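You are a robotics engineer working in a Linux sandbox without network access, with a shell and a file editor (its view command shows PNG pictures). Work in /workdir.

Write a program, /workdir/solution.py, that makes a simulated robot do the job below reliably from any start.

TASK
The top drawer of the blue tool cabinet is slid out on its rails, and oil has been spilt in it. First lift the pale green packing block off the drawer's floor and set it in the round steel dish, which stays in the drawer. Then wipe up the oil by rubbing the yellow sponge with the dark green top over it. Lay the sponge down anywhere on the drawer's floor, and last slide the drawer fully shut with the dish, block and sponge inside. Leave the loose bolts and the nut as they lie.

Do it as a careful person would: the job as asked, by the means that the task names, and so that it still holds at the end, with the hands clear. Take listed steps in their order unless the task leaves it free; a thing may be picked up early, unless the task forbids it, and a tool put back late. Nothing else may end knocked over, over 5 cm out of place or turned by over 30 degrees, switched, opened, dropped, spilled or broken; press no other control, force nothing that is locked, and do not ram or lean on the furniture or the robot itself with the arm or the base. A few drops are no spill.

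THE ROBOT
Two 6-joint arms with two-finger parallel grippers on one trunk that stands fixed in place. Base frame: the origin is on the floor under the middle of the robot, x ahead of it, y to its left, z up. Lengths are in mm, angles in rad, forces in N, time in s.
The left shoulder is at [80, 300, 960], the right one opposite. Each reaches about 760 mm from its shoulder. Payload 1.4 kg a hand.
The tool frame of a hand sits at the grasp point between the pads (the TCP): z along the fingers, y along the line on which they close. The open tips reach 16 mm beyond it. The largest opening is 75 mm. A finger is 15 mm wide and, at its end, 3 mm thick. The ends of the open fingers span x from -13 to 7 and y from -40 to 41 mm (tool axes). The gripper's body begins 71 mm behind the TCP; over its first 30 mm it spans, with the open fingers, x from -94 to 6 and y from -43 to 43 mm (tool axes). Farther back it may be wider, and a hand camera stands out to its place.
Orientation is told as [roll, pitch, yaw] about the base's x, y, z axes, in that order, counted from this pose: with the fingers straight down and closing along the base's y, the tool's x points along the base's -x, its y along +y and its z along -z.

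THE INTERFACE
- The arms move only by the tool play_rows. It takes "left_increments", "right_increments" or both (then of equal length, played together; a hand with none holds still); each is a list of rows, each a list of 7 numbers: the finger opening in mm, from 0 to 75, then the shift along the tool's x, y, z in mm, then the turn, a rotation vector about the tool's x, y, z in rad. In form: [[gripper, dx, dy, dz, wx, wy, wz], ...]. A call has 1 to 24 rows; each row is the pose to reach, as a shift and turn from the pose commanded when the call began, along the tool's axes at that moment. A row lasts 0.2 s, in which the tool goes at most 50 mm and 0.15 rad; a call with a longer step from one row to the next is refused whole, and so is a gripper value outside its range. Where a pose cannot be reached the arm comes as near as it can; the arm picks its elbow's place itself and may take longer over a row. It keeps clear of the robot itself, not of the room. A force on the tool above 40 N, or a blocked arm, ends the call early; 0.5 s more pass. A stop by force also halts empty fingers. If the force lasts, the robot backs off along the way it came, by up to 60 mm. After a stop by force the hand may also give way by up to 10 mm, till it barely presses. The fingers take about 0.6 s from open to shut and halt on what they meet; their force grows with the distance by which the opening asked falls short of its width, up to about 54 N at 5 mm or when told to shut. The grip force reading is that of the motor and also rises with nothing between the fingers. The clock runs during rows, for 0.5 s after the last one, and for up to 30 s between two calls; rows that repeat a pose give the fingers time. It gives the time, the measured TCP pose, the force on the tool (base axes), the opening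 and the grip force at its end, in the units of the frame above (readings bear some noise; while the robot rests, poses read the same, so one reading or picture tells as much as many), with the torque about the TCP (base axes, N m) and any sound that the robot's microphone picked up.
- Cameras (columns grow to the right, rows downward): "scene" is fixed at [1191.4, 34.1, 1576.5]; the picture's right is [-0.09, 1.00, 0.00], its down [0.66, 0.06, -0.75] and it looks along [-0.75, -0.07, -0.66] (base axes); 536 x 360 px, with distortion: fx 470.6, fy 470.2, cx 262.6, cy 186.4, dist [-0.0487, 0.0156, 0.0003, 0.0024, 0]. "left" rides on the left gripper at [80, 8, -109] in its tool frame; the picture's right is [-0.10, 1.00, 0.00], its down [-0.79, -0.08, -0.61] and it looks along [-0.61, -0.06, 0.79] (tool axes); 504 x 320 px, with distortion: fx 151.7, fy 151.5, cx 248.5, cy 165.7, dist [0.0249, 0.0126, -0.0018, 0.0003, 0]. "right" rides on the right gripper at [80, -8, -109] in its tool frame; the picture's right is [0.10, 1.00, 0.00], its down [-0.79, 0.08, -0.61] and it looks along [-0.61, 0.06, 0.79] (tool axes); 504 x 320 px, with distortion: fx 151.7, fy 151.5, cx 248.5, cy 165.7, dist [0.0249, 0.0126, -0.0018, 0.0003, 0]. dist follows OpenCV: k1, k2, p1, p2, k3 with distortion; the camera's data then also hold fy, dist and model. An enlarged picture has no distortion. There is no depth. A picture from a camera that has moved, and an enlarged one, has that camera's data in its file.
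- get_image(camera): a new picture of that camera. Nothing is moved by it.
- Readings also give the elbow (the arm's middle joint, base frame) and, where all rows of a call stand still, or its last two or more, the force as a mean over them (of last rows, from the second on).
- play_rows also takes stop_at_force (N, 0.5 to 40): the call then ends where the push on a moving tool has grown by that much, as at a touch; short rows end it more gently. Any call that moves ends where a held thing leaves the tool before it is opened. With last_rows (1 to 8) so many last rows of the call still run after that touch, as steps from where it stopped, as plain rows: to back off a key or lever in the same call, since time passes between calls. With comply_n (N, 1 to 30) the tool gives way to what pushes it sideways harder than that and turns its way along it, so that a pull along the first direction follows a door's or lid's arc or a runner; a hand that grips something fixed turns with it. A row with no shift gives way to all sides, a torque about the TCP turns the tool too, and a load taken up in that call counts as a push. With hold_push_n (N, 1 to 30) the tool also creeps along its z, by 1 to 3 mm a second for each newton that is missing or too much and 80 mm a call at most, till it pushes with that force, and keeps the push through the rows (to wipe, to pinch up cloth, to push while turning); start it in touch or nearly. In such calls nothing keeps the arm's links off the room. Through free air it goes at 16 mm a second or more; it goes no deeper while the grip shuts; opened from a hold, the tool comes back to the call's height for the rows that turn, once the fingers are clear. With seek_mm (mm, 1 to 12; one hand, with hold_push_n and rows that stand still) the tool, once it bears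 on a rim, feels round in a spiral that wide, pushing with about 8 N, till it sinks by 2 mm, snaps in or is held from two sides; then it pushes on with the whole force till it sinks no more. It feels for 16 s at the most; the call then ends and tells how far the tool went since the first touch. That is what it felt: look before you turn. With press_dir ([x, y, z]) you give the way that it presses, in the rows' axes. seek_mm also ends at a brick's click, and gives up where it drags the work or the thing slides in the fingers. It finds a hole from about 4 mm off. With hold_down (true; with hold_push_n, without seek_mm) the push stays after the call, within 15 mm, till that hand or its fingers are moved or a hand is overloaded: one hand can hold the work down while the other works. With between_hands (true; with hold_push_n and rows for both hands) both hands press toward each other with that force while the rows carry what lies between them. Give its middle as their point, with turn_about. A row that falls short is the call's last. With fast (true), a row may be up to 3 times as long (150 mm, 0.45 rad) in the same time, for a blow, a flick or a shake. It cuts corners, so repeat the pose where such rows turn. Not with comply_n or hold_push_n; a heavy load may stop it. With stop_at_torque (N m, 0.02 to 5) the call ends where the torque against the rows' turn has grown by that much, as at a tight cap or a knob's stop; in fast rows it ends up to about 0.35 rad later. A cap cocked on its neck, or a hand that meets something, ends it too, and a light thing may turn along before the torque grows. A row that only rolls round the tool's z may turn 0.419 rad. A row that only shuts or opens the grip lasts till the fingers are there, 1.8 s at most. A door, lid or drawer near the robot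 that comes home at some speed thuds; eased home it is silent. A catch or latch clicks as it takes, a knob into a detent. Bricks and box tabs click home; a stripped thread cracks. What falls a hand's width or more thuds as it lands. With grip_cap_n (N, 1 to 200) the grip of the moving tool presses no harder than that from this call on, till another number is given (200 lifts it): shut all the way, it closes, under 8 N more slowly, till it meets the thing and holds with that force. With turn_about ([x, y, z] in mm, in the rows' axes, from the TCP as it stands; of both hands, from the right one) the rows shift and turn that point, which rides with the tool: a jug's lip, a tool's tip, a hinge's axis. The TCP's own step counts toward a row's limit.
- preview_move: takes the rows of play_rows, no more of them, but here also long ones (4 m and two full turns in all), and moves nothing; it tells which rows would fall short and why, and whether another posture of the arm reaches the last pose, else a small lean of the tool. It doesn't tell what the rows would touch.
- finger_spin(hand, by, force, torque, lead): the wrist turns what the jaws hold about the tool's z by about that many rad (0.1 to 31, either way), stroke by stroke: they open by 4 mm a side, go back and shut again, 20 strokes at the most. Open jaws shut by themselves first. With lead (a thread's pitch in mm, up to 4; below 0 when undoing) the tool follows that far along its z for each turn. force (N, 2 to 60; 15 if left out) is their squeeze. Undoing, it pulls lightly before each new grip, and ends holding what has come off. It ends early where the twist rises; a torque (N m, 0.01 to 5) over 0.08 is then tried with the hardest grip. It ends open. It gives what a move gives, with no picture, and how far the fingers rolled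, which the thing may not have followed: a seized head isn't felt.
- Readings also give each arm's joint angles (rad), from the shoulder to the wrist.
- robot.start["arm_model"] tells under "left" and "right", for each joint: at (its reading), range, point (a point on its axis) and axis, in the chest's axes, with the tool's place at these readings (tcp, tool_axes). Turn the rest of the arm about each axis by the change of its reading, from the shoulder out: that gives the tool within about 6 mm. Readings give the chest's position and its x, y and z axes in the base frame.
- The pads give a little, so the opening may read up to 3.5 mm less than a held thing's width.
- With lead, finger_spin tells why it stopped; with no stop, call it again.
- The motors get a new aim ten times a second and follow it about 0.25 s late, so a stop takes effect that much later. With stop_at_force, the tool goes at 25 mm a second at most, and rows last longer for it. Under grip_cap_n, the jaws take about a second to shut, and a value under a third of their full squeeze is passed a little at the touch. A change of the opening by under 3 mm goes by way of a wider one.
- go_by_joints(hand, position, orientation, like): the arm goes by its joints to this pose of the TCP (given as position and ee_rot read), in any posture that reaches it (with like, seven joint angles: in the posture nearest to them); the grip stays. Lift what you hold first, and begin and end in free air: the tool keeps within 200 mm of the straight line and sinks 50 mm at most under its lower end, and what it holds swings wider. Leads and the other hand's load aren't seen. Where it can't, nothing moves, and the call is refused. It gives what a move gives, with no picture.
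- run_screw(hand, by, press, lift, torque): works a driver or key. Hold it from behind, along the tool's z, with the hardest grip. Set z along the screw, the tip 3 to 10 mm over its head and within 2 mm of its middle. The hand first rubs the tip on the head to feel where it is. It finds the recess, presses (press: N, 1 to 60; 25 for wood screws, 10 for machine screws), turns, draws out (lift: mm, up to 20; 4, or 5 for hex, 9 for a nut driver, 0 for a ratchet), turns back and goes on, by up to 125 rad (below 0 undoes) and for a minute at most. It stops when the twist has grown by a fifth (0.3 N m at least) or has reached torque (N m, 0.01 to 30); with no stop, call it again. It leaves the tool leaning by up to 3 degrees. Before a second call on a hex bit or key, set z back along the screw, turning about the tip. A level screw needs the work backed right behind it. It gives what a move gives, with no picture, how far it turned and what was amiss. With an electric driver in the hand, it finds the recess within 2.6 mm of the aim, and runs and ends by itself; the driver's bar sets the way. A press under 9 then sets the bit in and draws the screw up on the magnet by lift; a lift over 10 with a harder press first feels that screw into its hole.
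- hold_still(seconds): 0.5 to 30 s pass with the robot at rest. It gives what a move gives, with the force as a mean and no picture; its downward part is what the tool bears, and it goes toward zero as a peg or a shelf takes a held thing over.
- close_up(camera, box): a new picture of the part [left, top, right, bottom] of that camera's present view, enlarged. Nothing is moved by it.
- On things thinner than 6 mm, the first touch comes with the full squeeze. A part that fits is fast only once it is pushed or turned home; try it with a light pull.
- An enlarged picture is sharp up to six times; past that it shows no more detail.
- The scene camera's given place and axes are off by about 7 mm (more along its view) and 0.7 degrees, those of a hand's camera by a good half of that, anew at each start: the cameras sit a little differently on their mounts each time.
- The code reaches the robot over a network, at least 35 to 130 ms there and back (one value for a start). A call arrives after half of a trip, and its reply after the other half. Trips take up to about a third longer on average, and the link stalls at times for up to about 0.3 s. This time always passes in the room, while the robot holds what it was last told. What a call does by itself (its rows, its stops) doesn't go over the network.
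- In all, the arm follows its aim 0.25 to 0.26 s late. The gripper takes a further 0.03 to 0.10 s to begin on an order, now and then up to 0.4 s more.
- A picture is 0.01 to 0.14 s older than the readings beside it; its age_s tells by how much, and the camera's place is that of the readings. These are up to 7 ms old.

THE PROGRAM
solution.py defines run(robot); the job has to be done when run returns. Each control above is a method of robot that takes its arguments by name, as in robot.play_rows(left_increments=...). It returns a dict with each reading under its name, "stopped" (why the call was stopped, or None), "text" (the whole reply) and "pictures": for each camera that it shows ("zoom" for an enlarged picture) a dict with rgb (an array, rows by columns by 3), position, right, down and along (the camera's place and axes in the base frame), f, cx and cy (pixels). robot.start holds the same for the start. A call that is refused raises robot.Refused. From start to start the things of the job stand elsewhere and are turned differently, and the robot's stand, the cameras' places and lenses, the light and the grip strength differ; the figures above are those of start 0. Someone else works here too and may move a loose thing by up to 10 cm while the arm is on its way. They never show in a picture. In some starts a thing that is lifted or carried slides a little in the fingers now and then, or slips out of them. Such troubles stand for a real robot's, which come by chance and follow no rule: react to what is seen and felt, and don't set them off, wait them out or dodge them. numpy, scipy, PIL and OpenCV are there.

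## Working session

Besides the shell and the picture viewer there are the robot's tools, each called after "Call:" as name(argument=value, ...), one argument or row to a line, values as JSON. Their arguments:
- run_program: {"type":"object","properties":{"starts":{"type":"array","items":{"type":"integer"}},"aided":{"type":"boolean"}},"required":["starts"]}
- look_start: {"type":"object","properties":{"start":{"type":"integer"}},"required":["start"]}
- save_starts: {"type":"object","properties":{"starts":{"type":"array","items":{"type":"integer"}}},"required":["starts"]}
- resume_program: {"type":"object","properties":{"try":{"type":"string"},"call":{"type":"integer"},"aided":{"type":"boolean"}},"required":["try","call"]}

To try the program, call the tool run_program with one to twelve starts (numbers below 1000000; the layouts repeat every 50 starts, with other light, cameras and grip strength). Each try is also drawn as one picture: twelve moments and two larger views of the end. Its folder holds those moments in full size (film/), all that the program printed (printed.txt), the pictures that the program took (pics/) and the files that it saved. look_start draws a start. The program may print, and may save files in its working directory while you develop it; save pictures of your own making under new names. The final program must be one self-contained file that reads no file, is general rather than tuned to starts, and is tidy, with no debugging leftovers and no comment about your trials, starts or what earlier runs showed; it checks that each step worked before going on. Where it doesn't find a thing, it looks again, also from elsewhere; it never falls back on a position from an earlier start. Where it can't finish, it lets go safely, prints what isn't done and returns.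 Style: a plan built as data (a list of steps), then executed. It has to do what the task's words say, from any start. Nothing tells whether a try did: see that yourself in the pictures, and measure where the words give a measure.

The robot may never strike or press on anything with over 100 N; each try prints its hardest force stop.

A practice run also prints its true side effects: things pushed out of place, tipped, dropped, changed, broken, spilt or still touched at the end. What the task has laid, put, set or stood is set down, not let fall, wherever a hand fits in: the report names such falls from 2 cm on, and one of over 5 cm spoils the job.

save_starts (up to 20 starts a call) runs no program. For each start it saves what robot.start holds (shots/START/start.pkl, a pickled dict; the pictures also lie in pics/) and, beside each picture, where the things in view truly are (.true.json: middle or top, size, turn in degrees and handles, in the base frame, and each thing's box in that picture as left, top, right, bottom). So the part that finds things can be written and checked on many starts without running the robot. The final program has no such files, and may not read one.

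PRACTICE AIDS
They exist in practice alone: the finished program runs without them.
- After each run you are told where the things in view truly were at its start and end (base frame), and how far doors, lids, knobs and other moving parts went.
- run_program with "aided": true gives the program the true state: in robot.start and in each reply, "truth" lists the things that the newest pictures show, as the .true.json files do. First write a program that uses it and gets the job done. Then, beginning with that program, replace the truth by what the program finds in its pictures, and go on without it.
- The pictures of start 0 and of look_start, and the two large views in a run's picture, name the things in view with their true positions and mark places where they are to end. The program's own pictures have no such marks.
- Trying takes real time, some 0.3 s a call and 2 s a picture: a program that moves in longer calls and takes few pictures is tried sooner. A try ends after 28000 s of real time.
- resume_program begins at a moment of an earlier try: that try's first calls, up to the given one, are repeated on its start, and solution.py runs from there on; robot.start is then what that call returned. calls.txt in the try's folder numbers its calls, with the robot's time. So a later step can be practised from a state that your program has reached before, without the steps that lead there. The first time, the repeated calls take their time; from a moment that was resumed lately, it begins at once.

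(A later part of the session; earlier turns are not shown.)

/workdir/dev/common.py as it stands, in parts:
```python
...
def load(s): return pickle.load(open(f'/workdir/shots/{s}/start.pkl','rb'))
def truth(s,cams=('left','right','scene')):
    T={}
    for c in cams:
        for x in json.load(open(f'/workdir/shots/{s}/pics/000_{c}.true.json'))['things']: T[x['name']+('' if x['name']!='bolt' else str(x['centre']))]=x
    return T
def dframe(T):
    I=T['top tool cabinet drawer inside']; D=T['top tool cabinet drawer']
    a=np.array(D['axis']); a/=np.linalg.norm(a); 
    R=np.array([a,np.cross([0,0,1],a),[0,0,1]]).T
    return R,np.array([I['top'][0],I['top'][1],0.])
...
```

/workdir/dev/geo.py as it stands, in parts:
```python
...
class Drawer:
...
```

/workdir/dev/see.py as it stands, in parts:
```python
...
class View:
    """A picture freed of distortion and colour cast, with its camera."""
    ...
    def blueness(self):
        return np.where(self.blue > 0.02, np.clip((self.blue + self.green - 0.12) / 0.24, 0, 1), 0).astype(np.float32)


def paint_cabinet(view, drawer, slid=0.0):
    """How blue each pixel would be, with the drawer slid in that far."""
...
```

```bash
cd /workdir; cat dev/see.py dev/t2.py dev/common.py dev/fitdims.py
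```

```text
def corners(low, high):
    return np.array([[x, y, z] for x in (low[0], high[0]) for y in (low[1], high[1]) for z in (low[2], high[2])], float)


def slab(length, width, radius, heights):
    """Corner points of a rounded rectangle at each of the heights."""
    angle = np.radians([[a + b for b in (0, 45, 90)] for a in (0, 90, 180, 270)])
    centre = np.array([[1, 1], [-1, 1], [-1, -1], [1, -1]]) * [length / 2 - radius, width / 2 - radius]
    flat = (centre[:, None] + radius * np.stack([np.cos(angle), np.sin(angle)], -1)).reshape(-1, 2)
    return np.vstack([np.c_[flat, np.full(len(flat), z)] for z in heights])


SHAPES = {"block": np.vstack([corners((-36, -20, 0), (36, 20, 0)), corners((-30, -14, 16), (30, 14, 16))])[::2],
          "sponge": slab(92, 62, 7, (25, 31))}


def refine(residuals, guess, steps, sigmas, scale, rounds=8):
    """Robust least squares, with a prior of the given widths round the guess."""
    x, prior = np.array(guess, float), 1 / np.square(sigmas)
    for _ in range(rounds):
        error = residuals(x) / scale
        slope = np.stack([(residuals(x + h) - residuals(x - h)) / (2 * scale * h.sum()) for h in np.diag(steps)], 1)
        weight = 1 / (1 + error ** 2) ** 1.5 * min(1.0, 150 / len(error))
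        x -= np.linalg.solve(slope.T @ (slope * weight[:, None]) + np.diag(prior),
                             slope.T @ (error * weight) + prior * (x - guess))
    return x


def blocked(eye, points, boxes):
    """Whether a box lies on the line from the eye to each point."""
    hit = np.zeros(np.broadcast(eye, points).shape[:-1], bool)
    way = points - eye + 1e-6
    for low, high in boxes:
        first, second = (low - eye) / way, (high - eye) / way
        hit |= np.maximum(np.minimum(first, second).max(-1), 0) < np.minimum(np.maximum(first, second).min(-1), 1)
    return hit


class View:
    """A picture freed of distortion and colour cast, with its camera."""

    def __init__(self, picture, shift):
        rgb, self.f, self.centre = picture["rgb"], picture["f"], np.array([picture["cx"], picture["cy"]])
        self.axes = np.array([picture["right"], picture["down"], picture["along"]], float)
        self.position = np.array(picture["position"], float) + shift
        if picture.get("dist") is not None:
            lens = np.array([[self.f, 0, self.centre[0]], [0, self.f, self.centre[1]], [0, 0, 1]])
            true_lens = lens.copy()
            true_lens[1, 1] = picture.get("fy", self.f)
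            maps = cv2.initUndistortRectifyMap(true_lens, np.array(picture["dist"], float), None, lens, rgb.shape[1::-1], cv2.CV_32F)
            rgb = cv2.remap(rgb, *maps, cv2.INTER_LINEAR, borderMode=cv2.BORDER_REPLICATE)
        self.rgb = rgb
        colour = cv2.GaussianBlur(rgb.astype(np.float32), (0, 0), 0.7)
        self.light = colour.mean(2)
        grey = (self.light > 25) & (self.light < 230) & (np.ptp(colour, axis=2) < 0.22 * self.light)
        if grey.sum() > 500:
            colour /= np.median(colour[grey] / self.light[grey, None], 0)
        red, green, blue = np.moveaxis(np.log(colour + 8), 2, 0)
        self.green, self.blue = green - red, blue - green
        self.covered = np.zeros(self.light.shape, np.uint8)

    def depth(self, points):
        return (points - self.position) @ self.axes[2]

    def project(self, points):
        seen = (points - self.position) @ self.axes.T
        return seen[..., :2] / np.maximum(seen[..., 2:], 1) * self.f + self.centre

    def onto(self, pixels, height):
        way = (pixels - self.centre) / self.f @ self.axes[:2] + self.axes[2]
        return self.position + way * ((height - self.position[2]) / np.minimum(way[..., 2:], -1e-3))

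    def sample(self, image, pixels, outside=0.0):
        grid = pixels.reshape(-1, pixels.shape[-2], 2).astype(np.float32)
        return cv2.remap(image, grid, None, cv2.INTER_LINEAR, borderValue=outside).reshape(pixels.shape[:-1])

    def cover(self, groups, margin):
        """Mark the outline of each group of balls as hidden."""
        ring = about_z(np.arange(8) * np.pi / 4)[:, :, 0] @ self.axes
        for balls in groups:
            points = (balls[:, None, :3] + ring * (balls[:, 3, None, None] + margin)).reshape(-1, 3)
            points = points[self.depth(points) > 15]
            if len(points) > 2:
                cv2.fillConvexPoly(self.covered, cv2.convexHull(self.project(points).astype(np.int32)), 1)

    def shows(self, points, drawer, margin=4.0):
        """Whether each point is in the picture, behind neither the robot nor the furniture."""
        boxes = np.vstack([SLIDING, STANDING[:1]]) + np.array([[-margin], [margin]])
        pixels = self.project(points)
        inside = np.all((pixels > 2) & (pixels < np.array(self.light.shape[::-1]) - 3), -1)
        free = self.sample(self.covered, pixels) == 0
        return inside & free & ~blocked(drawer.local(self.position), drawer.local(points), boxes)

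    def blueness(self):
        return np.where(self.blue > 0.02, np.clip((self.blue + self.green - 0.12) / 0.24, 0, 1), 0).astype(np.float32)


def paint_cabinet(view, drawer, slid=0.0):
    """How blue each pixel would be, with the drawer slid in that far."""
    rims = [((-176, -337, 960), (FACE, 337, 972)), ((-570, 331, 960), (FACE, 337, 972)), ((-570, -337, 960), (FACE, -331, 972))]
    inner, outer = 204 - slid, 218.5 - slid
    parts = [[(((-620, -337, 700), (FACE, 337, 960)), 255), (((-620, -331, 960), (-176, 331, 960)), 0)] + [(r, 255) for r in rims],
             [(((FACE, -302, 790), (max(inner, FACE), 302, 898)), 0)],
             [(((inner, -314, 785), (outer, 314, 931.5)), 255)], [(((outer, -297, 905), (HANDLE - slid, 297, 922)), 0)]]
    nearest = int(np.searchsorted([FACE, max(inner, FACE), outer], drawer.local(view.position)[0]))
    rows, columns = view.light.shape
    canvas = np.zeros((3 * rows, 3 * columns), np.uint8)
    for index in [*range(nearest), *range(3, nearest, -1), nearest]:
        for box, value in parts[index]:
            outline = (view.project(drawer.world(corners(*box))) * 3 + 1) * 16
            cv2.fillConvexPoly(canvas, cv2.convexHull(outline.astype(np.int32)), value, cv2.LINE_8, 4)
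    return cv2.resize(canvas, (columns, rows), interpolation=cv2.INTER_AREA).astype(np.float32) / 255


def find_drawer(view):
    """The open drawer, from the blue edges of its front and of the cabinet's top; None if they don't show."""
    blue, cell = view.blueness(), 6
    grid = np.stack(np.meshgrid(np.arange(-300, 1500, cell), np.arange(-1000, 1000, cell), indexing="ij"), -1)
    flat = {z: cv2.GaussianBlur(view.sample(blue, view.project(np.dstack([grid, np.full(grid.shape[:2], z)]))), (0, 0), 1)
            for z in (930, 968)}
    across, back = np.arange(-300, 301, 30), np.arange(-200, -450, -30)
    marks = ([(211, v, 930, 1) for v in across] + [(243, v, 930, -1) for v in across[::2]]
             + [(-173, v, 968, 1) for v in across] + [(-205, v, 968, -1) for v in across[::2]]
             + [(u, v, 968, 1) for u in back for v in (-334, 334)] + [(u, v, 968, -0.5) for u in back for v in (-305, 305)]
             + [(211, v, 930, w) for v, w in ((-308, 2), (308, 2), (-345, -2), (345, -2))])
    marks, best = np.array(marks, float), (0, None)
    for heading in np.radians(np.arange(90, 270, 2)):
        shifts = np.rint((marks[:, :3] @ about_z(heading).T)[:, :2] / cell).astype(int)
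        score = sum(w * flat[int(z)][110 + i:190 + i, 105 + j:230 + j] for (i, j), (_, _, z, w) in zip(shifts, marks))
        if score.max() > best[0]:
            i, j = np.unravel_index(score.argmax(), score.shape)
            best = (score.max(), [*grid[110 + i, 105 + j], heading])
    pose = best[1]
    if pose is None:
        return None
    for blur in (3.0, 1.5):
        def painted(x):
            return cv2.GaussianBlur(paint_cabinet(view, Drawer(*x)), (0, 0), blur)
        edges = (np.abs(painted(pose) - 0.5) < 0.47) & (view.covered == 0)
        if edges.sum() < 500:
            return None
        seen = cv2.GaussianBlur(blue, (0, 0), blur)[edges]
        pose = refine(lambda x: painted(x)[edges] - seen, pose, [1.5, 1.5, 0.004], [50, 50, 0.1], 0.25, 4)
    return Drawer(*pose) if np.corrcoef(painted(pose)[edges], seen)[0, 1] > 0.55 else None


class Sighting:
    """Where a thing lies, and the lean and height error of the hand whose camera saw it."""

    def __init__(self, x, shown):
        self.centre, self.yaw, self.shown = np.array([x[0], x[1], FLOOR]), x[2], shown
        self.lean, self.rise = np.array([x[3], x[4], 0.0]), x[5]


def green_patches(view, name):
    """Masks of the patches with the block's pale green or the sponge's dark green, largest first."""
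    tint = view.blue + 0.61 * view.green
    smooth = cv2.GaussianBlur(np.where(view.green > 0.07, tint, 0), (0, 0), 1.5)
    greenish = (view.blue < -0.15 * view.green) & (view.light > 14)
    mask = greenish & ((view.green > 0.085) & (smooth > -0.008) if name == "block" else (view.green > 0.15) & (smooth < 0.008))
    mask = cv2.morphologyEx(mask.astype(np.uint8), cv2.MORPH_OPEN, np.ones((3, 3)))
    count, labels, stats, _ = cv2.connectedComponentsWithStats(mask)
    for index in 1 + np.argsort(-stats[1:, 4])[:6]:
        patch = labels == index
        if stats[index, 4] > 40 and (np.median(view.green[patch]) < 0.28 if name == "block" else np.median(tint[patch]) < -0.02):
            yield patch


def find_thing(view, drawer, name, tcp=None, base=0.0):
    """Fit the outline of the block or the sponge; with a hand's TCP, the error of that hand's pose is fitted too."""
    shape, pivot = SHAPES[name], view.position if tcp is None else tcp
    level = FLOOR + base + shape[:, 2].mean()
    sigmas = [300, 300, 3] + ([1e-6] * 3 if tcp is None else [0.05, 0.05, 5])
    inner = np.stack(np.meshgrid(np.linspace(-.85, .85, 9), np.linspace(-.7, .7, 5), [1.0]), -1).reshape(-1, 3) * shape.max(0)

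    def placed(points, x):
        return (points @ about_z(x[2]).T + [x[0], x[1], FLOOR + base - x[5]] - pivot) @ turn([x[3], x[4], 0]) + pivot

    best = (0.55, None)
    for patch in green_patches(view, name):
        middle = view.onto(np.argwhere(patch).mean(0)[::-1], level)
        u, v, _ = drawer.local(middle)
        if not (FACE - 30 < u < FRONT + 30 and abs(v) < SIDE + 30):
            continue
        edge = max(cv2.findContours(patch.astype(np.uint8), cv2.RETR_EXTERNAL, cv2.CHAIN_APPROX_NONE)[0], key=len)[:, 0]
        edge = edge[::len(edge) // 150 + 1].astype(float)
        edge = edge[view.shows(view.onto(edge, level), drawer)]
        if len(edge) < 15:
            continue
        size = view.depth(middle) / view.f

        def outside(x):
            hull = cv2.convexHull(view.project(placed(shape, x)).astype(np.float32))[:, 0].astype(float)
            normal = (np.roll(hull, -1, 0) - hull)[:, ::-1] * [1, -1]
            normal /= np.linalg.norm(normal, axis=1, keepdims=True)
            return (edge @ normal.T - (hull * normal).sum(1)).max(1) * size

        steps, scale = [0.3, 0.3, 0.005, 0.003, 0.003, 0.3], max(1.0, 0.8 * size)
        starts = [refine(lambda x: outside(np.r_[x, 0, 0, 0]), [*middle[:2], yaw], steps[:3], sigmas[:3], 6.0, 5)
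                  for yaw in np.arange(4) * np.pi / 4]
        for guess in sorted(starts, key=lambda x: np.abs(outside(np.r_[x, 0, 0, 0])).mean())[:2]:
            x = refine(outside, np.r_[guess, 0, 0, 0], steps, sigmas, scale, 10)
            top = placed(inner, x)
            shown = view.shows(top, drawer, 0)
            if shown.mean() > 0.3:
                filled = view.sample(patch.astype(np.float32), view.project(top))[shown].mean()
                match = filled * np.mean(1 / (1 + (outside(x) / (3 * scale)) ** 2))
                if match > best[0]:
                    best = (match, Sighting(x, shown.mean()))
                    best[1].match = match
    return best[1]


def find_dish(view, drawer, near=None, reach=130):
    """The middle of the dish, from the round edge of its rim; None if no such edge stands out."""
    shade = np.log(cv2.GaussianBlur(view.light, (0, 0), 1) + 25)
    spokes = about_z(np.arange(60) * np.pi / 30)[:, :, 0]

    def score(centres, width):
        rim = centres[:, None] + (DISH_RADIUS - 1) * spokes + DISH_HEIGHT * UP
        shown = view.shows(rim, drawer)
        ring = np.array([view.sample(shade, view.project(rim + k * width * spokes)) for k in (-1, 0, 1)])
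        slide = width * np.cross(UP, spokes)
        along = np.abs(view.sample(shade, view.project(rim + slide)) - view.sample(shade, view.project(rim - slide)))
        edge = np.clip((np.abs(np.diff(ring, axis=0)).sum(0) - along) / 0.25, 0, 1)
        return (edge * shown).sum(1) / np.maximum(shown.sum(1), 30)

    def mesh(us, vs):
        return np.stack(np.meshgrid(us, vs, [0.0]), -1).reshape(-1, 3)

    centres = drawer.world(mesh(np.arange(FACE + 50, FRONT - 55, 4), np.arange(55 - SIDE, SIDE - 55, 4)) + FLOOR * UP)
    if near is not None:
        centres = centres[np.linalg.norm(centres - near, axis=1) < reach]
    centres = centres[score(centres, 5).argmax()] + mesh(np.arange(-5, 6), np.arange(-5, 6))
    scores = score(centres, 4)
    find_dish.score = scores.max()
    return centres[scores.argmax()] if scores.max() > 0.55 else None
from common import *
import time,sys
exec(open('kin.py').read()+open('geo.py').read()+open('see.py').read())
def groups(S):
    G=[]
    for side in('left','right'):
        k=Kinematics(S,side); p,r=tool_pose(S,side); J=k.forward(k.inverse(p,r)[0])[2]; B=hand_balls(75); B=np.c_[B[:,:3]@r.T+p,B[:,3]]; n=len(FINGER)
        G+=[B[:n],B[n:2*n],B[2*n:-4],B[-4:]]+[np.c_[J[i:i+2],[42,42]] for i in range(3)]
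    return G
for s in range(int(sys.argv[1]),50,2):
    S=load(s);T=truth(s);R,o=dframe(T); t0=time.time(); v=View(S['pictures']['scene'],0); v.cover(groups(S),10); d=find_drawer(v); t1=time.time()
    if d is None: print(s,'no drawer'); continue
    out=f"{s:2d} dr {(d.origin-o)[:2].round().astype(int)} {np.degrees(d.heading-np.arctan2(R[1,0],R[0,0])%(2*np.pi)):.1f}"
    for n,N in(('block','packing block'),('sponge','sponge')):
        f=find_thing(v,d,n); t=T[N]
        if f is None: out+=f' | {n} NONE'; continue
        if n=='block': yaw=np.radians(t['yaw'])
        else: C=np.array(t['corners']);e=max([C[1]-C[0],C[2]-C[1]],key=lambda x:np.linalg.norm(x[:2])); yaw=np.arctan2(e[1],e[0])
        out+=f" | {(d.local(f.centre)-(t['centre']-o)@R)[:2].round().astype(int)} {(np.degrees(f.yaw-yaw)+90)%180-90:.0f} m{f.match:.2f} s{f.shown:.1f}"
    c=find_dish(v,d); out+=f" | dish {None if c is None else (d.local(c)-(T['steel parts dish']['centre']-o)@R)[:2].round().astype(int)} {find_dish.score:.2f}"
    print(out,flush=True)
print(t1-t0,time.time()-t1)
import pickle, numpy as np, json, cv2
from scipy.spatial.transform import Rotation as Rot
def load(s): return pickle.load(open(f'/workdir/shots/{s}/start.pkl','rb'))
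def truth(s,cams=('left','right','scene')):
    T={}
    for c in cams:
        for x in json.load(open(f'/workdir/shots/{s}/pics/000_{c}.true.json'))['things']: T[x['name']+('' if x['name']!='bolt' else str(x['centre']))]=x
    return T
def dframe(T):
    I=T['top tool cabinet drawer inside']; D=T['top tool cabinet drawer']
    a=np.array(D['axis']); a/=np.linalg.norm(a); 
    R=np.array([a,np.cross([0,0,1],a),[0,0,1]]).T
    return R,np.array([I['top'][0],I['top'][1],0.])
def proj(p,P,d=None):
    R=np.array([p['right'],p['down'],p['along']]); c=np.array(p['position'],float)
    if d is not None:
        R=R@Rot.from_rotvec(d[:3]).as_matrix().T; c=c+d[3:]
    X=(np.asarray(P,float)-c)@R.T
    x=X[...,0]/X[...,2];y=X[...,1]/X[...,2]
    if 'dist' in p:
        k1,k2,p1,p2,_=p['dist']; r=x*x+y*y; g=1+k1*r+k2*r*r
        x,y=x*g+2*p1*x*y+p2*(r+2*x*x), y*g+p1*(r+2*y*y)+2*p2*x*y
    return np.stack([x*p['f']+p['cx'],y*p.get('fy',p['f'])+p['cy']],-1)
from common import *
from scipy.optimize import least_squares
def pin(p):
    K=np.array([[p['f'],0,p['cx']],[0,p['fy'],p['cy']],[0,0,1]]);K2=K.copy();K2[1,1]=p['f']
    im=cv2.undistort(p['rgb'],K,np.array(p['dist']),None,K2)
    q={k:p[k] for k in('position','right','down','along','f','cx','cy')}; return im,q
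def wb(im):
    f=im.astype(np.float32); m=f.mean(2); ok=(m>40)&(m<230)&(np.ptp(f,axis=2)<0.25*m)
    g=np.median(f[ok]/m[ok,None],0); return f/g
def blue(f):
    b=(f[...,2]-f[...,0])/(f[...,2]+f[...,0]+20); 
    b=np.where(f[...,2]>f[...,1],b,0)
    return np.clip((b-0.06)/0.12,0,1)
names='ui uo zp hp zw hw uc zc hc w zh hh uh'.split()
x0=np.array([203,218,931,314,898,302,-172,972,342,12,920,295,255.])
def box(a,b): return np.array([[x,y,z] for x in a for y in b[0] for z in b[1]],float)
def render(q,R,o,d,x,S=3,shape=(360,536)):
    ui,uo,zp,hp,zw,hw,uc,zc,hc,w,zh,hh,uh=x
    cu=((q['position']-o)@R)[0]
    parts=[[(box((uc-450,uc),((-hc,hc),(700,960))),255),(box((uc-450,uc-w),((-hc+w,hc-w),(960,960))),0),(box((uc-w,uc),((-hc,hc),(960,zc))),255),(box((uc-400,uc),((hc-w,hc),(960,zc))),255),(box((uc-400,uc),((-hc,w-hc),(960,zc))),255)],
      [(box((uc,ui),((-hw,hw),(790,zw))),0)],[(box((ui,uo),((-hp,hp),(785,zp))),255)],[(box((uo,uh),((-hh,hh),(zh-15,zh))),0)]]
    k=int(np.searchsorted([uc,ui,uo],cu))
    order=list(range(0,k))+list(range(3,k,-1))+[k]
    im=np.zeros((shape[0]*S,shape[1]*S),np.uint8)
    for i in order:
        for B,c in parts[i]:
            px=(proj(q,B@R.T+o,d)+0.5)*S-0.5
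            cv2.fillConvexPoly(im,cv2.convexHull((px*16).astype(np.int32)),c,cv2.LINE_8,4)
    return cv2.resize(im,shape[::-1],interpolation=cv2.INTER_AREA).astype(np.float32)/255
def cent(m,near):
    n,l,st,c=cv2.connectedComponentsWithStats(m.astype(np.uint8))
    ii=[i for i in range(1,n) if st[i,4]>60]
    if not ii: return None,0
    i=min(ii,key=lambda i:np.linalg.norm(c[i]-near)); return c[i],st[i,4]
D=[]
for s in range(50):
    im,q=pin(load(s)['pictures']['scene']);T=truth(s);R,o=dframe(T);f=wb(im)
    r,g,b=f[...,0],f[...,1],f[...,2]
    pts=[]
    B=T['packing block']; Rb=Rot.from_euler('z',B['yaw'],degrees=True).as_matrix()
    V=np.vstack([box((-36,36),((-20,20),(-8,-8))),box((-30,30),((-14,14),(8,8)))])@Rb.T+B['centre']
    items=[(V,(g>r*1.12)&(b>r*1.03)&(g>b)&(g>50))]
    C=np.array(T['sponge']['corners'])[:,:2]; C=C-C.mean(0)+T['sponge']['centre'][:2]
    items.append((np.c_[C,np.full(4,826)],(g>r*1.3)&(g>b*1.2)))
    if 'index card' in T:
        B=T['index card']; Rb=Rot.from_euler('z',B['yaw'],degrees=True).as_matrix()
        items.append((box((-63.5,63.5),((-38,38),(1,1)))@Rb.T+B['centre'],cv2.morphologyEx((f.min(2)>150).astype(np.uint8),cv2.MORPH_CLOSE,np.ones((5,5)))))
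    for V,m in items:
        h=cv2.convexHull(proj(q,V).astype(np.float32)); M=cv2.moments(h); c=np.array([M['m10'],M['m01']])/M['m00']
        cc,A=cent(m,c)
        if cc is not None and np.linalg.norm(cc-c)<22 and 0.85<A/M['m00']<1.2: pts.append((V,cc))
    D.append(dict(q=q,R=R,o=o,bl=blue(f),pts=pts,d=np.zeros(6),im=im))
def rpts(e,d):
    out=[d/np.array([.008]*3+[6]*3)]
    for V,cc in e['pts']:
        M=cv2.moments(cv2.convexHull(proj(e['q'],V,d).astype(np.float32))); out.append((np.array([M['m10'],M['m01']])/M['m00']-cc)/0.4)
    return np.concatenate(out)
st=np.array([.002]*3+[2]*3)
def jac(f,x,st): 
    return np.stack([(f(x+h)-f(x-h))/2/h.sum() for h in np.diag(st)],1)
for e in D:
    for _ in range(3): e['d']=e['d']-np.linalg.lstsq(jac(lambda d:rpts(e,d),e['d'],st),rpts(e,e['d']),rcond=None)[0]
D=[e for e in D if len(e['pts'])>=2][::1]; print(len(D))
x=x0.copy()
for sig in (3,2,1.5,1,1,1):
    H=np.eye(13)/20**2; g=(x-x0)/20**2; keep=[]
    for e in D:
        G=lambda im:cv2.GaussianBlur(im,(0,0),sig)
        r0=G(render(e['q'],e['R'],e['o'],e['d'],x)); band=(r0>.03)&(r0<.97); ob=G(e['bl'])[band]
        f=lambda z:G(render(e['q'],e['R'],e['o'],z[:6],z[6:]))[band]
        J=jac(f,np.r_[e['d'],x],np.r_[st,np.full(13,1.5)]); r=r0[band]-ob
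        w=1/(1+(r/0.2)**2)/(0.2*sig*6)**2
        Jp=jac(lambda d:rpts(e,d),e['d'],st); 
        A=J.T@(J*w[:,None]); b=J.T@(r*w); A[:6,:6]+=Jp.T@Jp; b[:6]+=Jp.T@rpts(e,e['d'])
        Ai=np.linalg.inv(A[:6,:6]); H+=A[6:,6:]-A[6:,:6]@Ai@A[:6,6:]; g+=b[6:]-A[6:,:6]@Ai@b[:6]; keep.append((Ai,A[:6,6:],b[:6]))
    dx=-np.linalg.solve(H,g); x+=dx
    for e,(Ai,B,b) in zip(D,keep): e['d']=e['d']-Ai@(b+B@dx)
    print(dict(zip(names,x.round(1).tolist())),flush=True)
print(np.std([e['d'] for e in D],0))
ims=[]
for e in D[:24:6]:
    im=cv2.resize(e['im'][:,:,::-1],None,fx=1.5,fy=1.5); r=cv2.resize(render(e['q'],e['R'],e['o'],e['d'],x),None,fx=1.5,fy=1.5)>.5
    im[cv2.Canny(r.astype(np.uint8)*255,50,100)>0]=(0,0,255); ims.append(im)
cv2.imwrite('v.png',np.vstack([np.hstack(ims[:2]),np.hstack(ims[2:])]))
```

```bash
cd /workdir; cat dev/exp2.py; echo ------; cat dev/exp3.py; echo -----; cat dev/vo.py
```

```text
import pickle
rad=np.radians;deg=np.degrees
class Hand:
    def __init__(s,robot,side):
        s.robot,s.side=robot,side; s.kin=Kinematics(robot.start,side); s.opening=75.; s.note(robot.start)
    def note(s,r):
        s.pos,s.rot=tool_pose(r,s.side); s.force=np.array(r[s.side+'_force']); s.width=r[s.side+'_width']; s.reply=r
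    def play(s,P,R=None,**kw):
        P=np.atleast_2d(P); R=np.broadcast_to(s.rot if R is None else R,(len(P),3,3)); p0,r0=s.pos,s.rot
        for i in range(0,len(P),24):
            rows=np.c_[np.full(len(P[i:i+24]),s.opening),(P[i:i+24]-p0)@r0,Rotation.from_matrix(r0.T@R[i:i+24]).as_rotvec()]
            k=dict(kw)
            if 'press_dir' in k: k['press_dir']=(r0.T@k['press_dir']).tolist()
            r=s.robot.play_rows(**{s.side+'_increments':rows.tolist()},**k); s.note(r); p0,r0=P[i:i+24][-1],R[i:i+24][-1]
            if r['stopped']: return r['stopped']
    def line(s,pos,rot=None,step=15,**kw):
        rot=s.rot if rot is None else rot; w=Rotation.from_matrix(rot@s.rot.T).as_rotvec()
        n=int(max(np.linalg.norm(pos-s.pos)/step,np.linalg.norm(w)/.08))+1; t=np.arange(1,n+1)[:,None]/n
        return s.play(s.pos+t*(pos-s.pos),turn(t*w)@s.rot,**kw)
    def settle(s,pos,rot):
        for _ in range(4):
            e=pos-s.pos
            if np.linalg.norm(e)<1.5: break
            s.line(pos,rot)
    def grip(s,w,**kw):
        s.opening=w; return s.play([s.pos]*2,**kw)
    def route(s,dr,dish,q1,margin=25):
        q0=s.kin.inverse(s.pos,s.rot)[0]; t=np.linspace(0,1,31); Q=q0+t[:,None]*(q1-q0); L=np.arange(0,.62,.02); e=np.array([0,-1,0,0,0,0])
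        P,R,_=s.kin.forward(Q[:,None]+L[:,None]*e); g=clearance(s.kin,dr,dish,P,R,s.opening)[0]
        need=np.minimum(margin,np.minimum(g[0,0]-2+t*300,g[-1,0]-2+(1-t)*300))
        bad=g<need[:,None]; lift=np.where(bad,L+.02,0).max(1)
        lift=np.minimum(np.maximum.accumulate(lift),np.maximum.accumulate(lift[::-1])[::-1])
        Q=np.vstack([q0,Q+lift[:,None]*e,q1]); P,R,_=s.kin.forward(Q)
        d=np.maximum(np.linalg.norm(np.diff(P,axis=0),axis=1)/28,Rotation.from_matrix(R[1:]@np.swapaxes(R[:-1],1,2)).magnitude()/.1); d=np.r_[0,np.cumsum(d)]
        n=int(d[-1])+2; u=np.arange(1,n+1)/n*d[-1]; Q=np.stack([np.interp(u,d,q) for q in Q.T],1); P,R,_=s.kin.forward(Q)
        st=s.play(P,R); s.log(f'route lift {lift.max():.2f} gap {clearance(s.kin,dr,dish,P,R,s.opening)[0].min():.0f} {st}',P[-1])
    def log(s,m,ref=None):
        print(m,'| t',s.reply['t'],s.pos.round(1),'' if ref is None else ('err',(s.pos-ref).round(1).tolist()),'F',s.force,'w',s.width,s.reply[s.side+'_finger_force'])
def sc(k,dr,dish,p,r,w,up=50):
    g,m=clearance(k,dr,dish,p,r,w); m=np.minimum(m,k.inverse(p+[0,0,up],r)[1]); return np.minimum(g,15)+np.minimum(m,0)*300
def run(robot):
    out=[]; T={t['name']:t for t in robot.start['truth']}
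    def see(tag,cam,c=None,h=80,hand=None):
        r=robot.get_image(camera=cam); p=r['pictures'][cam]; T.update({t['name']:t for t in r['truth']}); z=None
        if c is not None:
            x=np.array([p['right'],p['down'],p['along']])@(c-p['position']); u=x[:2]/x[2]*p['f']+[p['cx'],p['cy']]; h=h/x[2]*p['f']; H,W=p['rgb'].shape[:2]
            z=robot.close_up(camera=cam,box=[int(x) for x in[max(0,u[0]-1.5*h),max(0,u[1]-h),min(W,u[0]+1.5*h),min(H,u[1]+h)]])['pictures']['zoom']
        out.append(dict(tag=tag,cam=cam,pic=p,zoom=z,T=dict(T),pose=hand and (hand.pos,hand.rot,hand.width))); pickle.dump(out,open('out.pkl','wb'))
    I=T['top tool cabinet drawer inside']; a=T['top tool cabinet drawer']['axis']; dr=Drawer(I['top'][0],I['top'][1],np.arctan2(a[1],a[0]))
    H={s:Hand(robot,s) for s in('left','right')}; dish=np.array(T['steel parts dish']['centre'])
    def park(h): h.route(dr,dish,np.array([.3 if h.side=='left' else -.3,-.35,1.95,1.1,0,0]))
    for h in H.values(): h.line(h.pos+[0,0,40]); park(h)
    oil=dr.world([95,0,FLOOR]); see('parked','scene',oil,150)
    B=T['packing block']; c=np.array(B['centre']); yaw=rad(B['yaw']); a=about_z(yaw)[:,0]; res=[]
    for h in H.values():
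      for flip in (0,np.pi):
        def parts(x):
            rot=tool_axes(yaw+flip+x[:,2],x[:,0],x[:,1]); p=over(c+x[:,3:4]*a,rot,50,1)
            M=turn(np.c_[x[:,5:7],0*x[:,0]])@about_z(x[:,4]); V=np.array([[i,j,-8] for i in(-36,36) for j in(-20,20)])@about_z(yaw).T
            c2=np.c_[dish[:2]+x[:,7:9],FLOOR+2-(V@np.swapaxes(M,1,2))[...,2].min(1)]
            return p,rot,c2+apply(M,p-c),M@rot
        def f(x):
            p,r,p2,r2=parts(x); pick,pl=sc(h.kin,dr,dish,p,r,56),sc(h.kin,dr,dish,p2,r2,50)
            return np.minimum(pick,pl)+.2*(pick+pl)-(deg(x[:,0])/25)**2-(deg(x[:,1])/6)**2-(deg(x[:,2])/8)**2-(x[:,3]/12)**2-(deg(x[:,5])**2+deg(x[:,6])**2)/100-(x[:,7]**2+x[:,8]**2)/64-x[:,4]**2*.3
        hi=np.r_[rad([60,15,20]),20,np.pi,.35,.35,14,14]; x,v=search(f,-hi,hi,800); res.append((v,h,x,[y[0] for y in parts(x[None])]))
    v,h,x,(p,r,p2,r2)=max(res,key=lambda x:x[0]); print(h.side,v,x.round(2))
    h.opening=58; h.route(dr,dish,h.kin.inverse(p+[0,0,50],r)[0]); h.settle(p+[0,0,50],r); h.log('hover',p+[0,0,50]); see('block50',h.side,c,60,h)
    h.line(p+[0,0,22],r); h.settle(p+[0,0,22],r); h.log('low',p+[0,0,22]); see('block22',h.side,c,60,h)
    for i in range(13): h.line(h.pos-[0,0,3]); h.log('step',p)
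    h.line(h.pos+[0,0,40]); h.settle(p+[0,0,30],r); h.line(p+[0,0,15],r); h.log('pre',p)
    st=h.line(p-[0,0,20],r,step=3,stop_at_force=6); h.log(f'touch {st}',p)
    h.grip(0); h.log('shut',p); see('blockheld0',h.side,c,60,h)
    h.line(h.pos+[0,0,65]); h.log('lifted',p); see('blockheld',h.side,h.pos,60,h); print(T['packing block'],c)
    h.route(dr,dish,h.kin.inverse(p2+[0,0,55],r2)[0],15); h.settle(p2+[0,0,55],r2); see('dish',h.side,dish,110,h)
    h.line(p2+[0,0,15],r2); st=h.line(p2-[0,0,20],r2,step=3,stop_at_force=6); h.log(f'touch {st}',p2); see('placed',h.side,dish,110,h); print(T['packing block'],dish)
    h.grip(52); h.line(h.pos+[0,0,65]); see('released',h.side,dish,110,h); print(T['packing block']); park(h)
    see('parked2','scene',oil,150)
    sp=T['sponge'];C=np.array(sp['corners']);e=max([C[1]-C[0],C[2]-C[1]],key=lambda x:np.linalg.norm(x[:2])); yaw=np.arctan2(e[1],e[0]); c=np.array(sp['centre']); res=[]
    for h in H.values():
      for flip in (0,np.pi):
        def f(x):
            rot=tool_axes(yaw+flip+0*x[:,0],x[:,0],x[:,1]); pick=sc(h.kin,dr,dish,over(c,rot,75,8),rot,75); r2=about_z(x[:,2])@rot
            pl=np.min([sc(h.kin,dr,dish,over(dr.world([95+a,b,0]),r2,40,8),r2,40,30) for a,b in((20,40),(20,-40),(-20,40),(-20,-40))],0)
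            return np.minimum(pick,pl)+.2*(pick+pl)-(deg(x[:,0])/25)**2-(deg(x[:,1])/6)**2-x[:,2]**2*.3
        hi=rad([60,20,180]); x,v=search(f,-hi,hi,500); res.append((v,h,x,tool_axes(yaw+flip,x[0],x[1])))
    v,h,x,r=max(res,key=lambda x:x[0]); print(h.side,v,x.round(2)); p=over(c,r,75,8); r2=about_z(x[2])@r
    h.opening=75; h.route(dr,dish,h.kin.inverse(p+[0,0,55],r)[0]); h.settle(p+[0,0,55],r); see('sponge55',h.side,c,75,h)
    h.line(p+[0,0,35],r); h.settle(p+[0,0,35],r); see('sponge35',h.side,c,75,h)
    h.line(p,r,step=6); h.settle(p,r); h.log('at sponge',p); see('sponge0',h.side,c,75,h)
    for w in(55,45,35): h.grip(w); h.log('grip')
    see('sponge held',h.side,c,75,h); h.line(h.pos+[0,0,35]); h.log('lifted',p); see('lifted','scene',h.pos,80,h); print(T['sponge'])
    p2=over(oil,r2,40,8); h.route(dr,dish,h.kin.inverse(p2+[0,0,25],r2)[0],10); h.settle(p2+[0,0,25],r2); see('over oil',h.side,oil,90,h)
    h.line(p2+[0,0,3],r2); h.log('down',p2); h.play([h.pos]*8,hold_push_n=5,press_dir=-UP); h.log('pressed',p2); print(h.reply['text'].split('\n')[-3:])
    for k in range(3):
        t=np.arange(1,25)/24*4*np.pi; P=p2+np.c_[20*np.sin(t),35*np.sin(t+.8),0*t]@dr.axes.T; P[:,2]=h.pos[2]
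        st=h.play(P,r2,hold_push_n=5,press_dir=-UP); h.log(f'rub {st}',p2); see('rub','scene',oil,90,h); print(T['sponge']['centre'],T['sponge']['top_z'])
    h.line(h.pos+[0,0,30]); h.route(dr,dish,h.kin.inverse(p+[0,0,25],r)[0],10); h.settle(p+[0,0,25],r); h.line(p,r); h.grip(75); h.line(h.pos+[0,0,60]); park(h); see('after','scene',oil,90,h)
    res=[]
    for h in H.values():
        def poses(x,u):
            rot=tool_axes(dr.heading+np.pi+x[:,2],-x[:,1],0*x[:,0]); return dr.world(np.c_[np.full(len(x),u),x[:,0],np.full(len(x),HANDLE_Z)])-apply(rot,[-2,0,TIP]),rot
        def f(x): return np.min([np.minimum(h.kin.inverse(*poses(x,u))[1],.3) for u in(HANDLE+35,HANDLE-200,HANDLE-TRAVEL-25)],0)*100-(x[:,0]/150)**2-(deg(x[:,1]-.9)/10)**2-(deg(x[:,2])/15)**2
        x,v=search(f,[-260,.7,-.7],[260,1.3,.7],300); res.append((v,h,x,[y[0] for y in poses(x[None],HANDLE)]))
    v,h,x,(p,r)=max(res,key=lambda x:x[0]); print(h.side,v,x.round(2)); a=dr.axes[:,0]
    h.opening=0; h.route(dr,dish,h.kin.inverse(p+35*a,r)[0]); h.settle(p+35*a,r); see('push',h.side,None,0,h)
    for d in (-10,-60,-150,-250,-340,-360,-370,-378,-385,-392):
        st=h.line(p+d*a,r,step=8); h.log(f'push {d} {st} {(h.pos-p)@a:.1f}',p+d*a); print([l for l in h.reply['text'].split('\n') if 'sound' in l or 'hear' in l])
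    see('pushed','scene',h.pos,150,h); h.line(h.pos+60*a); park(h); see('end','scene')
------

def run(robot):
    out=[]; T={t['name']:t for t in robot.start['truth']}
    def see(tag,cam,c=None,h=80,hand=None,full=True):
        p=z=None
        if full: r=robot.get_image(camera=cam); p=r['pictures'][cam]; T.update({t['name']:t for t in r['truth']})
        else: p=robot.start['pictures'][cam]
        if c is not None:
            x=np.array([p['right'],p['down'],p['along']])@(c-p['position']); u=x[:2]/x[2]*p['f']+[p['cx'],p['cy']]; h=h/x[2]*p['f']; H,W=p['rgb'].shape[:2]
            z=robot.close_up(camera=cam,box=[int(x) for x in[max(0,u[0]-1.5*h),max(0,u[1]-h),min(W,u[0]+1.5*h),min(H,u[1]+h)]])['pictures']['zoom']
        out.append(dict(tag=tag,cam=cam,pic=p,zoom=z,T=dict(T),pose=hand and (hand.pos,hand.rot,hand.width)))
    I=T['top tool cabinet drawer inside']; a=T['top tool cabinet drawer']['axis']; dr=Drawer(I['top'][0],I['top'][1],np.arctan2(a[1],a[0]))
    H={s:Hand(robot,s) for s in('left','right')}; dish=np.array(T['steel parts dish']['centre']); Hand.log=lambda *a:None
    def park(h,w=1.1): h.route(dr,dish,np.array([.3 if h.side=='left' else -.3,-.45,2.0,w,0,0]))
    for h in H.values():
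        h.line(h.pos+[0,0,40]); park(h); h.opening=0; park(h,0.); see('shut',h.side,h.pos,32,h); h.opening=75; park(h)
    see('oil','scene',dr.world([95,0,FLOOR]),110); see('mid','scene',dr.world([50,0,FLOOR]),230,full=False)
    for n,side in(('packing block','left'),('sponge','right')):
        c=np.array(T[n]['centre']); h=H[side]
        def f(x):
            r=tool_axes(x[:,0],x[:,1],x[:,2]); p=c+x[:,3:6]; g,m=clearance(h.kin,dr,dish,p,r,75); d=apply(np.swapaxes(r,1,2),c-p)-[80,0,-109]; cam=p+apply(r,[80,0,-109])
            return np.minimum(g,35)*2+np.minimum(m,.1)*500-np.linalg.norm(d,axis=1)*.2-deg(np.arccos(d@[-.2,0,.98]/np.linalg.norm(d,axis=1)))*.5-np.linalg.norm((cam-c)[:,:2],axis=1)*.2
        x,v=search(f,[-3,-.9,-.6,-200,-200,90],[3,.9,.6,200,200,220],500)
        h.route(dr,dish,h.kin.inverse(c+x[3:],tool_axes(*x[:3]))[0],35); see(n,side,c,90,h); see(n,'scene',np.array(T[n]['centre']),80,h,False); park(h)
    pickle.dump(out,open('out.pkl','wb'))
-----
from common import *
import sys
o=pickle.load(open(f'../runs/{sys.argv[1]}/out.pkl','rb')); ims=[]
sel=[int(i) for i in sys.argv[2].split(',')] if len(sys.argv)>2 else range(len(o))
for i in sel:
    e=o[i]; p=e['zoom'] or e['pic']; im=p['rgb'][:,:,::-1]; im=cv2.resize(im,(390,int(390*im.shape[0]/im.shape[1])))[:260]; im=cv2.copyMakeBorder(im,0,260-im.shape[0],0,0,0)
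    cv2.putText(im,f"{i} {e['tag']}",(4,16),0,.55,(0,0,255),2); ims.append(im)
while len(ims)%4: ims.append(ims[0]*0)
cv2.imwrite('v.png',np.vstack([np.hstack(ims[i:i+4]) for i in range(0,len(ims),4)]))
```

View /workdir/start0/pics/000_scene.png

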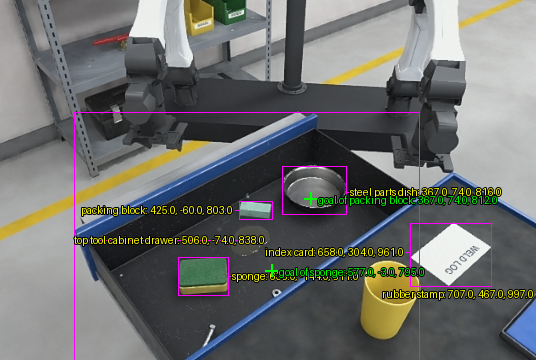

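```bash
cd /workdir/dev; cat > t3.py <<'E'
from common import *
import time,sys
exec(open('kin.py').read()+open('geo.py').read()+open('see.py').read())
ims=[]
for s in [int(a) for a in sys.argv[1:]]:
    S=load(s);T=truth(s);R,o=dframe(T); v=View(S['pictures']['scene'],0)
    d=Drawer(o[0],o[1],np.arctan2(R[1,0],R[0,0]))
    p=paint_cabinet(v,d); b=v.blueness()
    ims.append(np.hstack([v.rgb[:,:,::-1],(np.dstack([b,b,p])*255).astype(np.uint8)]))
cv2.imwrite('v.png',np.vstack(ims))
E
python3 t3.py 0 1 2
```

```text
(no output)
```

View /workdir/dev/v.png

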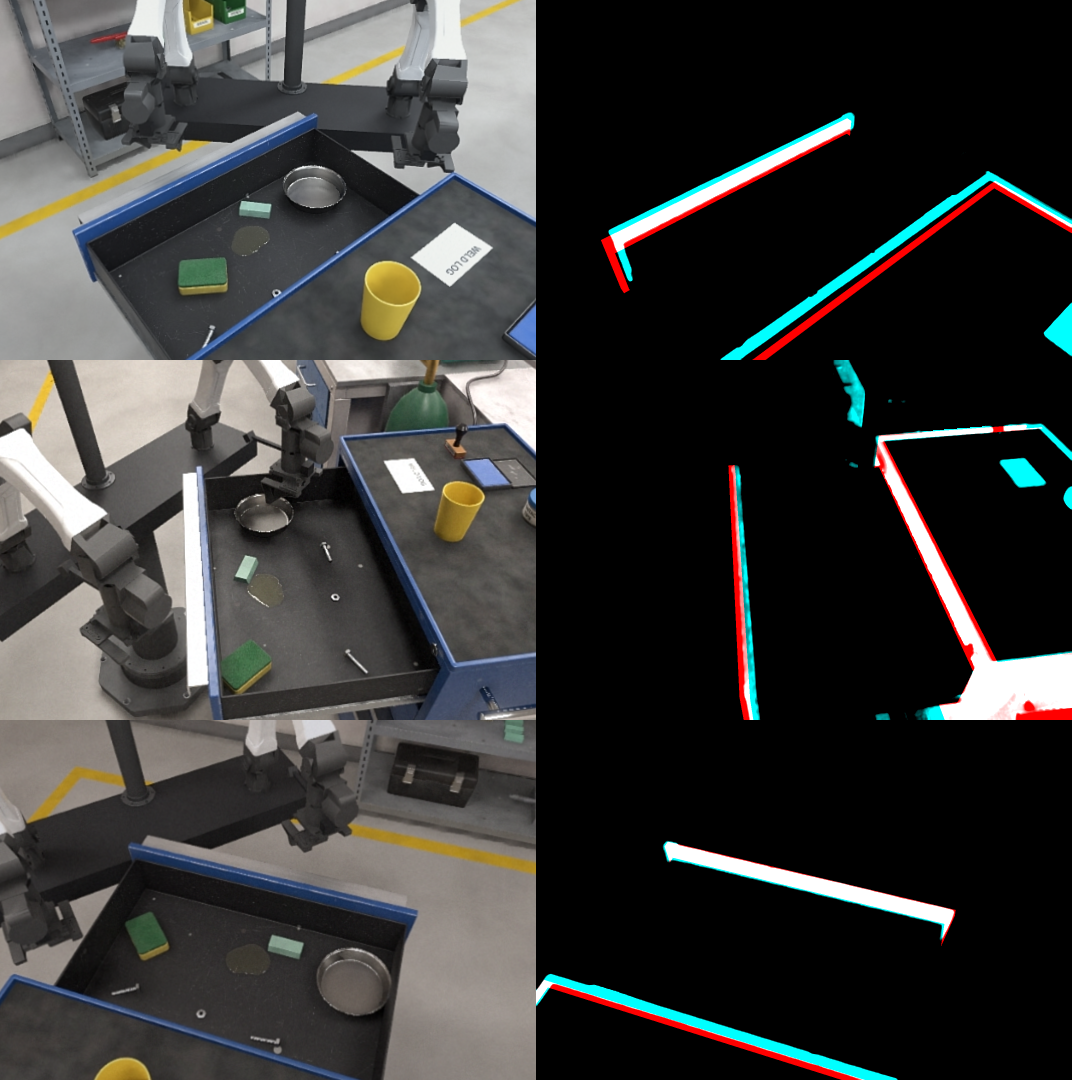

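```bash
cd /workdir/dev; python3 - <<'E'
from common import *
for s in (0,1,2):
    T=truth(s);R,o=dframe(T)
    for k,t in T.items():
        if 'cabinet' in k: print(s,{a:b for a,b in t.items() if a not in('box',)})
import collections
print(collections.Counter(k for s in range(50) for k in truth(s) if not k.startswith('bolt')))
E
cat /workdir/runs/007_start15/printed.txt | tail -5; ls /workdir/runs/007_start15 /workdir/runs/007_start15/film
```

```text
0 {'name': 'top tool cabinet drawer inside', 'top': [577.0, -3.0, 795.0], 'size': [600.0, 402.0], 'yaw': -45.0}
0 {'name': 'top tool cabinet drawer', 'centre': [506.0, -74.0, 838.0], 'handles': [[398.0, -182.0, 912.0]], 'moves': 'slides', 'axis': [-0.71, -0.71, 0.0], 'now': 375.0, 'shut_open': [0.0, 375.0]}
1 {'name': 'top tool cabinet drawer inside', 'top': [577.0, 68.0, 795.0], 'size': [600.0, 402.0], 'yaw': -45.0}
1 {'name': 'top tool cabinet drawer', 'centre': [506.0, -3.0, 838.0], 'handles': [[398.0, -111.0, 912.0]], 'moves': 'slides', 'axis': [-0.71, -0.71, 0.0], 'now': 375.0, 'shut_open': [0.0, 375.0]}
1 {'name': 'second tool cabinet drawer', 'centre': [771.0, 262.0, 687.0], 'handles': [[663.0, 154.0, 761.0]], 'moves': 'slides', 'axis': [-0.71, -0.71, 0.0], 'now': 0.0, 'shut_open': [0.0, 375.0]}
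2 {'name': 'top tool cabinet drawer inside', 'top': [563.0, -11.0, 795.0], 'size': [600.0, 402.0], 'yaw': -135.0}
2 {'name': 'top tool cabinet drawer', 'centre': [492.0, 60.0, 838.0], 'handles': [[384.0, 168.0, 912.0]], 'moves': 'slides', 'axis': [-0.71, 0.71, 0.0], 'now': 375.0, 'shut_open': [0.0, 375.0]}
Counter({'packing block': 50, 'steel parts dish': 50, 'sponge': 50, 'top tool cabinet drawer inside': 50, 'top tool cabinet drawer': 50, 'index card': 45, 'nut': 27, 'second tool cabinet drawer': 22, 'plastic cup': 22, 'rubber stamp': 20})
push -385 None -375.3 | t 136.7 [569.1 158.5 918.9] ('err', [-1.0, -12.8, -1.4]) F [-12.7  -1.2   3.5] w 0.0 42.6
[]
push -392 None -376.8 | t 137.8 [570.1 159.7 917.8] ('err', [-4.9, -16.5, -2.5]) F [-12.5  -3.8   3.2] w 0.0 41.9
[]
route lift 0.08 gap 24 None | t 143.4 [ 289.1  371.8 1031.2] ('err', [-1.7, 0.5, 6.0]) F [2.1 0.  2.6] w 0.0 41.9
/workdir/runs/007_start15:
calls.txt
film
film.png
out.pkl
pics
printed.txt
solution.py

/workdir/runs/007_start15/film:
00_0s.png
01_12s.png
02_28s.png
03_40s.png
04_52s.png
05_68s.png
06_85s.png
07_91s.png
08_102s.png
09_111s.png
10_132s.png
11_143s.png
```

```bash
cd /workdir/dev; python3 - <<'E'
from common import *
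exec(open('kin.py').read()+open('geo.py').read()+open('see.py').read())
L=[]
for s in range(50):
    S=load(s);T=truth(s);R,o=dframe(T); c=((np.array(S['pictures']['scene']['position'])-o)@R).round().astype(int); L.append((c[0],s,c))
print([ (s,c.tolist()) for _,s,c in sorted(L,key=lambda x:x[0])])
ims=[]
for _,s,c in sorted(L,key=lambda x:-x[0])[:4]:
    ims.append(cv2.resize(load(s)['pictures']['scene']['rgb'][:,:,::-1],None,fx=1.5,fy=1.5,interpolation=cv2.INTER_CUBIC))
cv2.imwrite('v.png',np.vstack([np.hstack(ims[:2]),np.hstack(ims[2:])]))
E
```

```text
[(42, [-567, -153, 1624]), (46, [-564, -209, 1631]), (38, [-518, 850, 1664]), (15, [-501, 343, 1587]), (29, [-493, -260, 1547]), (39, [-486, 488, 1478]), (41, [-471, -259, 1704]), (14, [-469, -197, 1719]), (18, [-467, 848, 1706]), (0, [-461, 408, 1576]), (5, [-458, 470, 1526]), (28, [-456, 63, 1656]), (48, [-449, 505, 1497]), (40, [-448, -234, 1721]), (37, [-446, 355, 1620]), (9, [-436, 464, 1551]), (2, [-401, -185, 1678]), (27, [-392, -558, 1414]), (6, [-381, 608, 1444]), (31, [-376, 557, 1511]), (25, [-374, 948, 1641]), (33, [-364, 525, 1558]), (7, [-346, 436, 1642]), (47, [-321, 392, 1686]), (13, [-268, 444, 1683]), (22, [-259, 664, 1470]), (16, [-253, -484, 1744]), (10, [-243, 707, 1433]), (43, [-216, 506, 1663]), (32, [-193, 516, 1663]), (3, [-144, 725, 1448]), (12, [-131, 708, 1982]), (21, [-97, -570, 1747]), (11, [-88, 581, 1645]), (44, [2, 734, 1481]), (20, [20, 677, 1563]), (4, [114, 637, 1611]), (36, [118, 529, 1718]), (17, [124, 1060, 1626]), (35, [127, -676, 1621]), (49, [132, 743, 1477]), (19, [143, 715, 1513]), (8, [149, 489, 1738]), (30, [168, 525, 1712]), (1, [175, 659, 1582]), (24, [243, 680, 1549]), (26, [272, -741, 1471]), (45, [282, 587, 1636]), (34, [310, -670, 1538]), (23, [396, 547, 1641])]
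```

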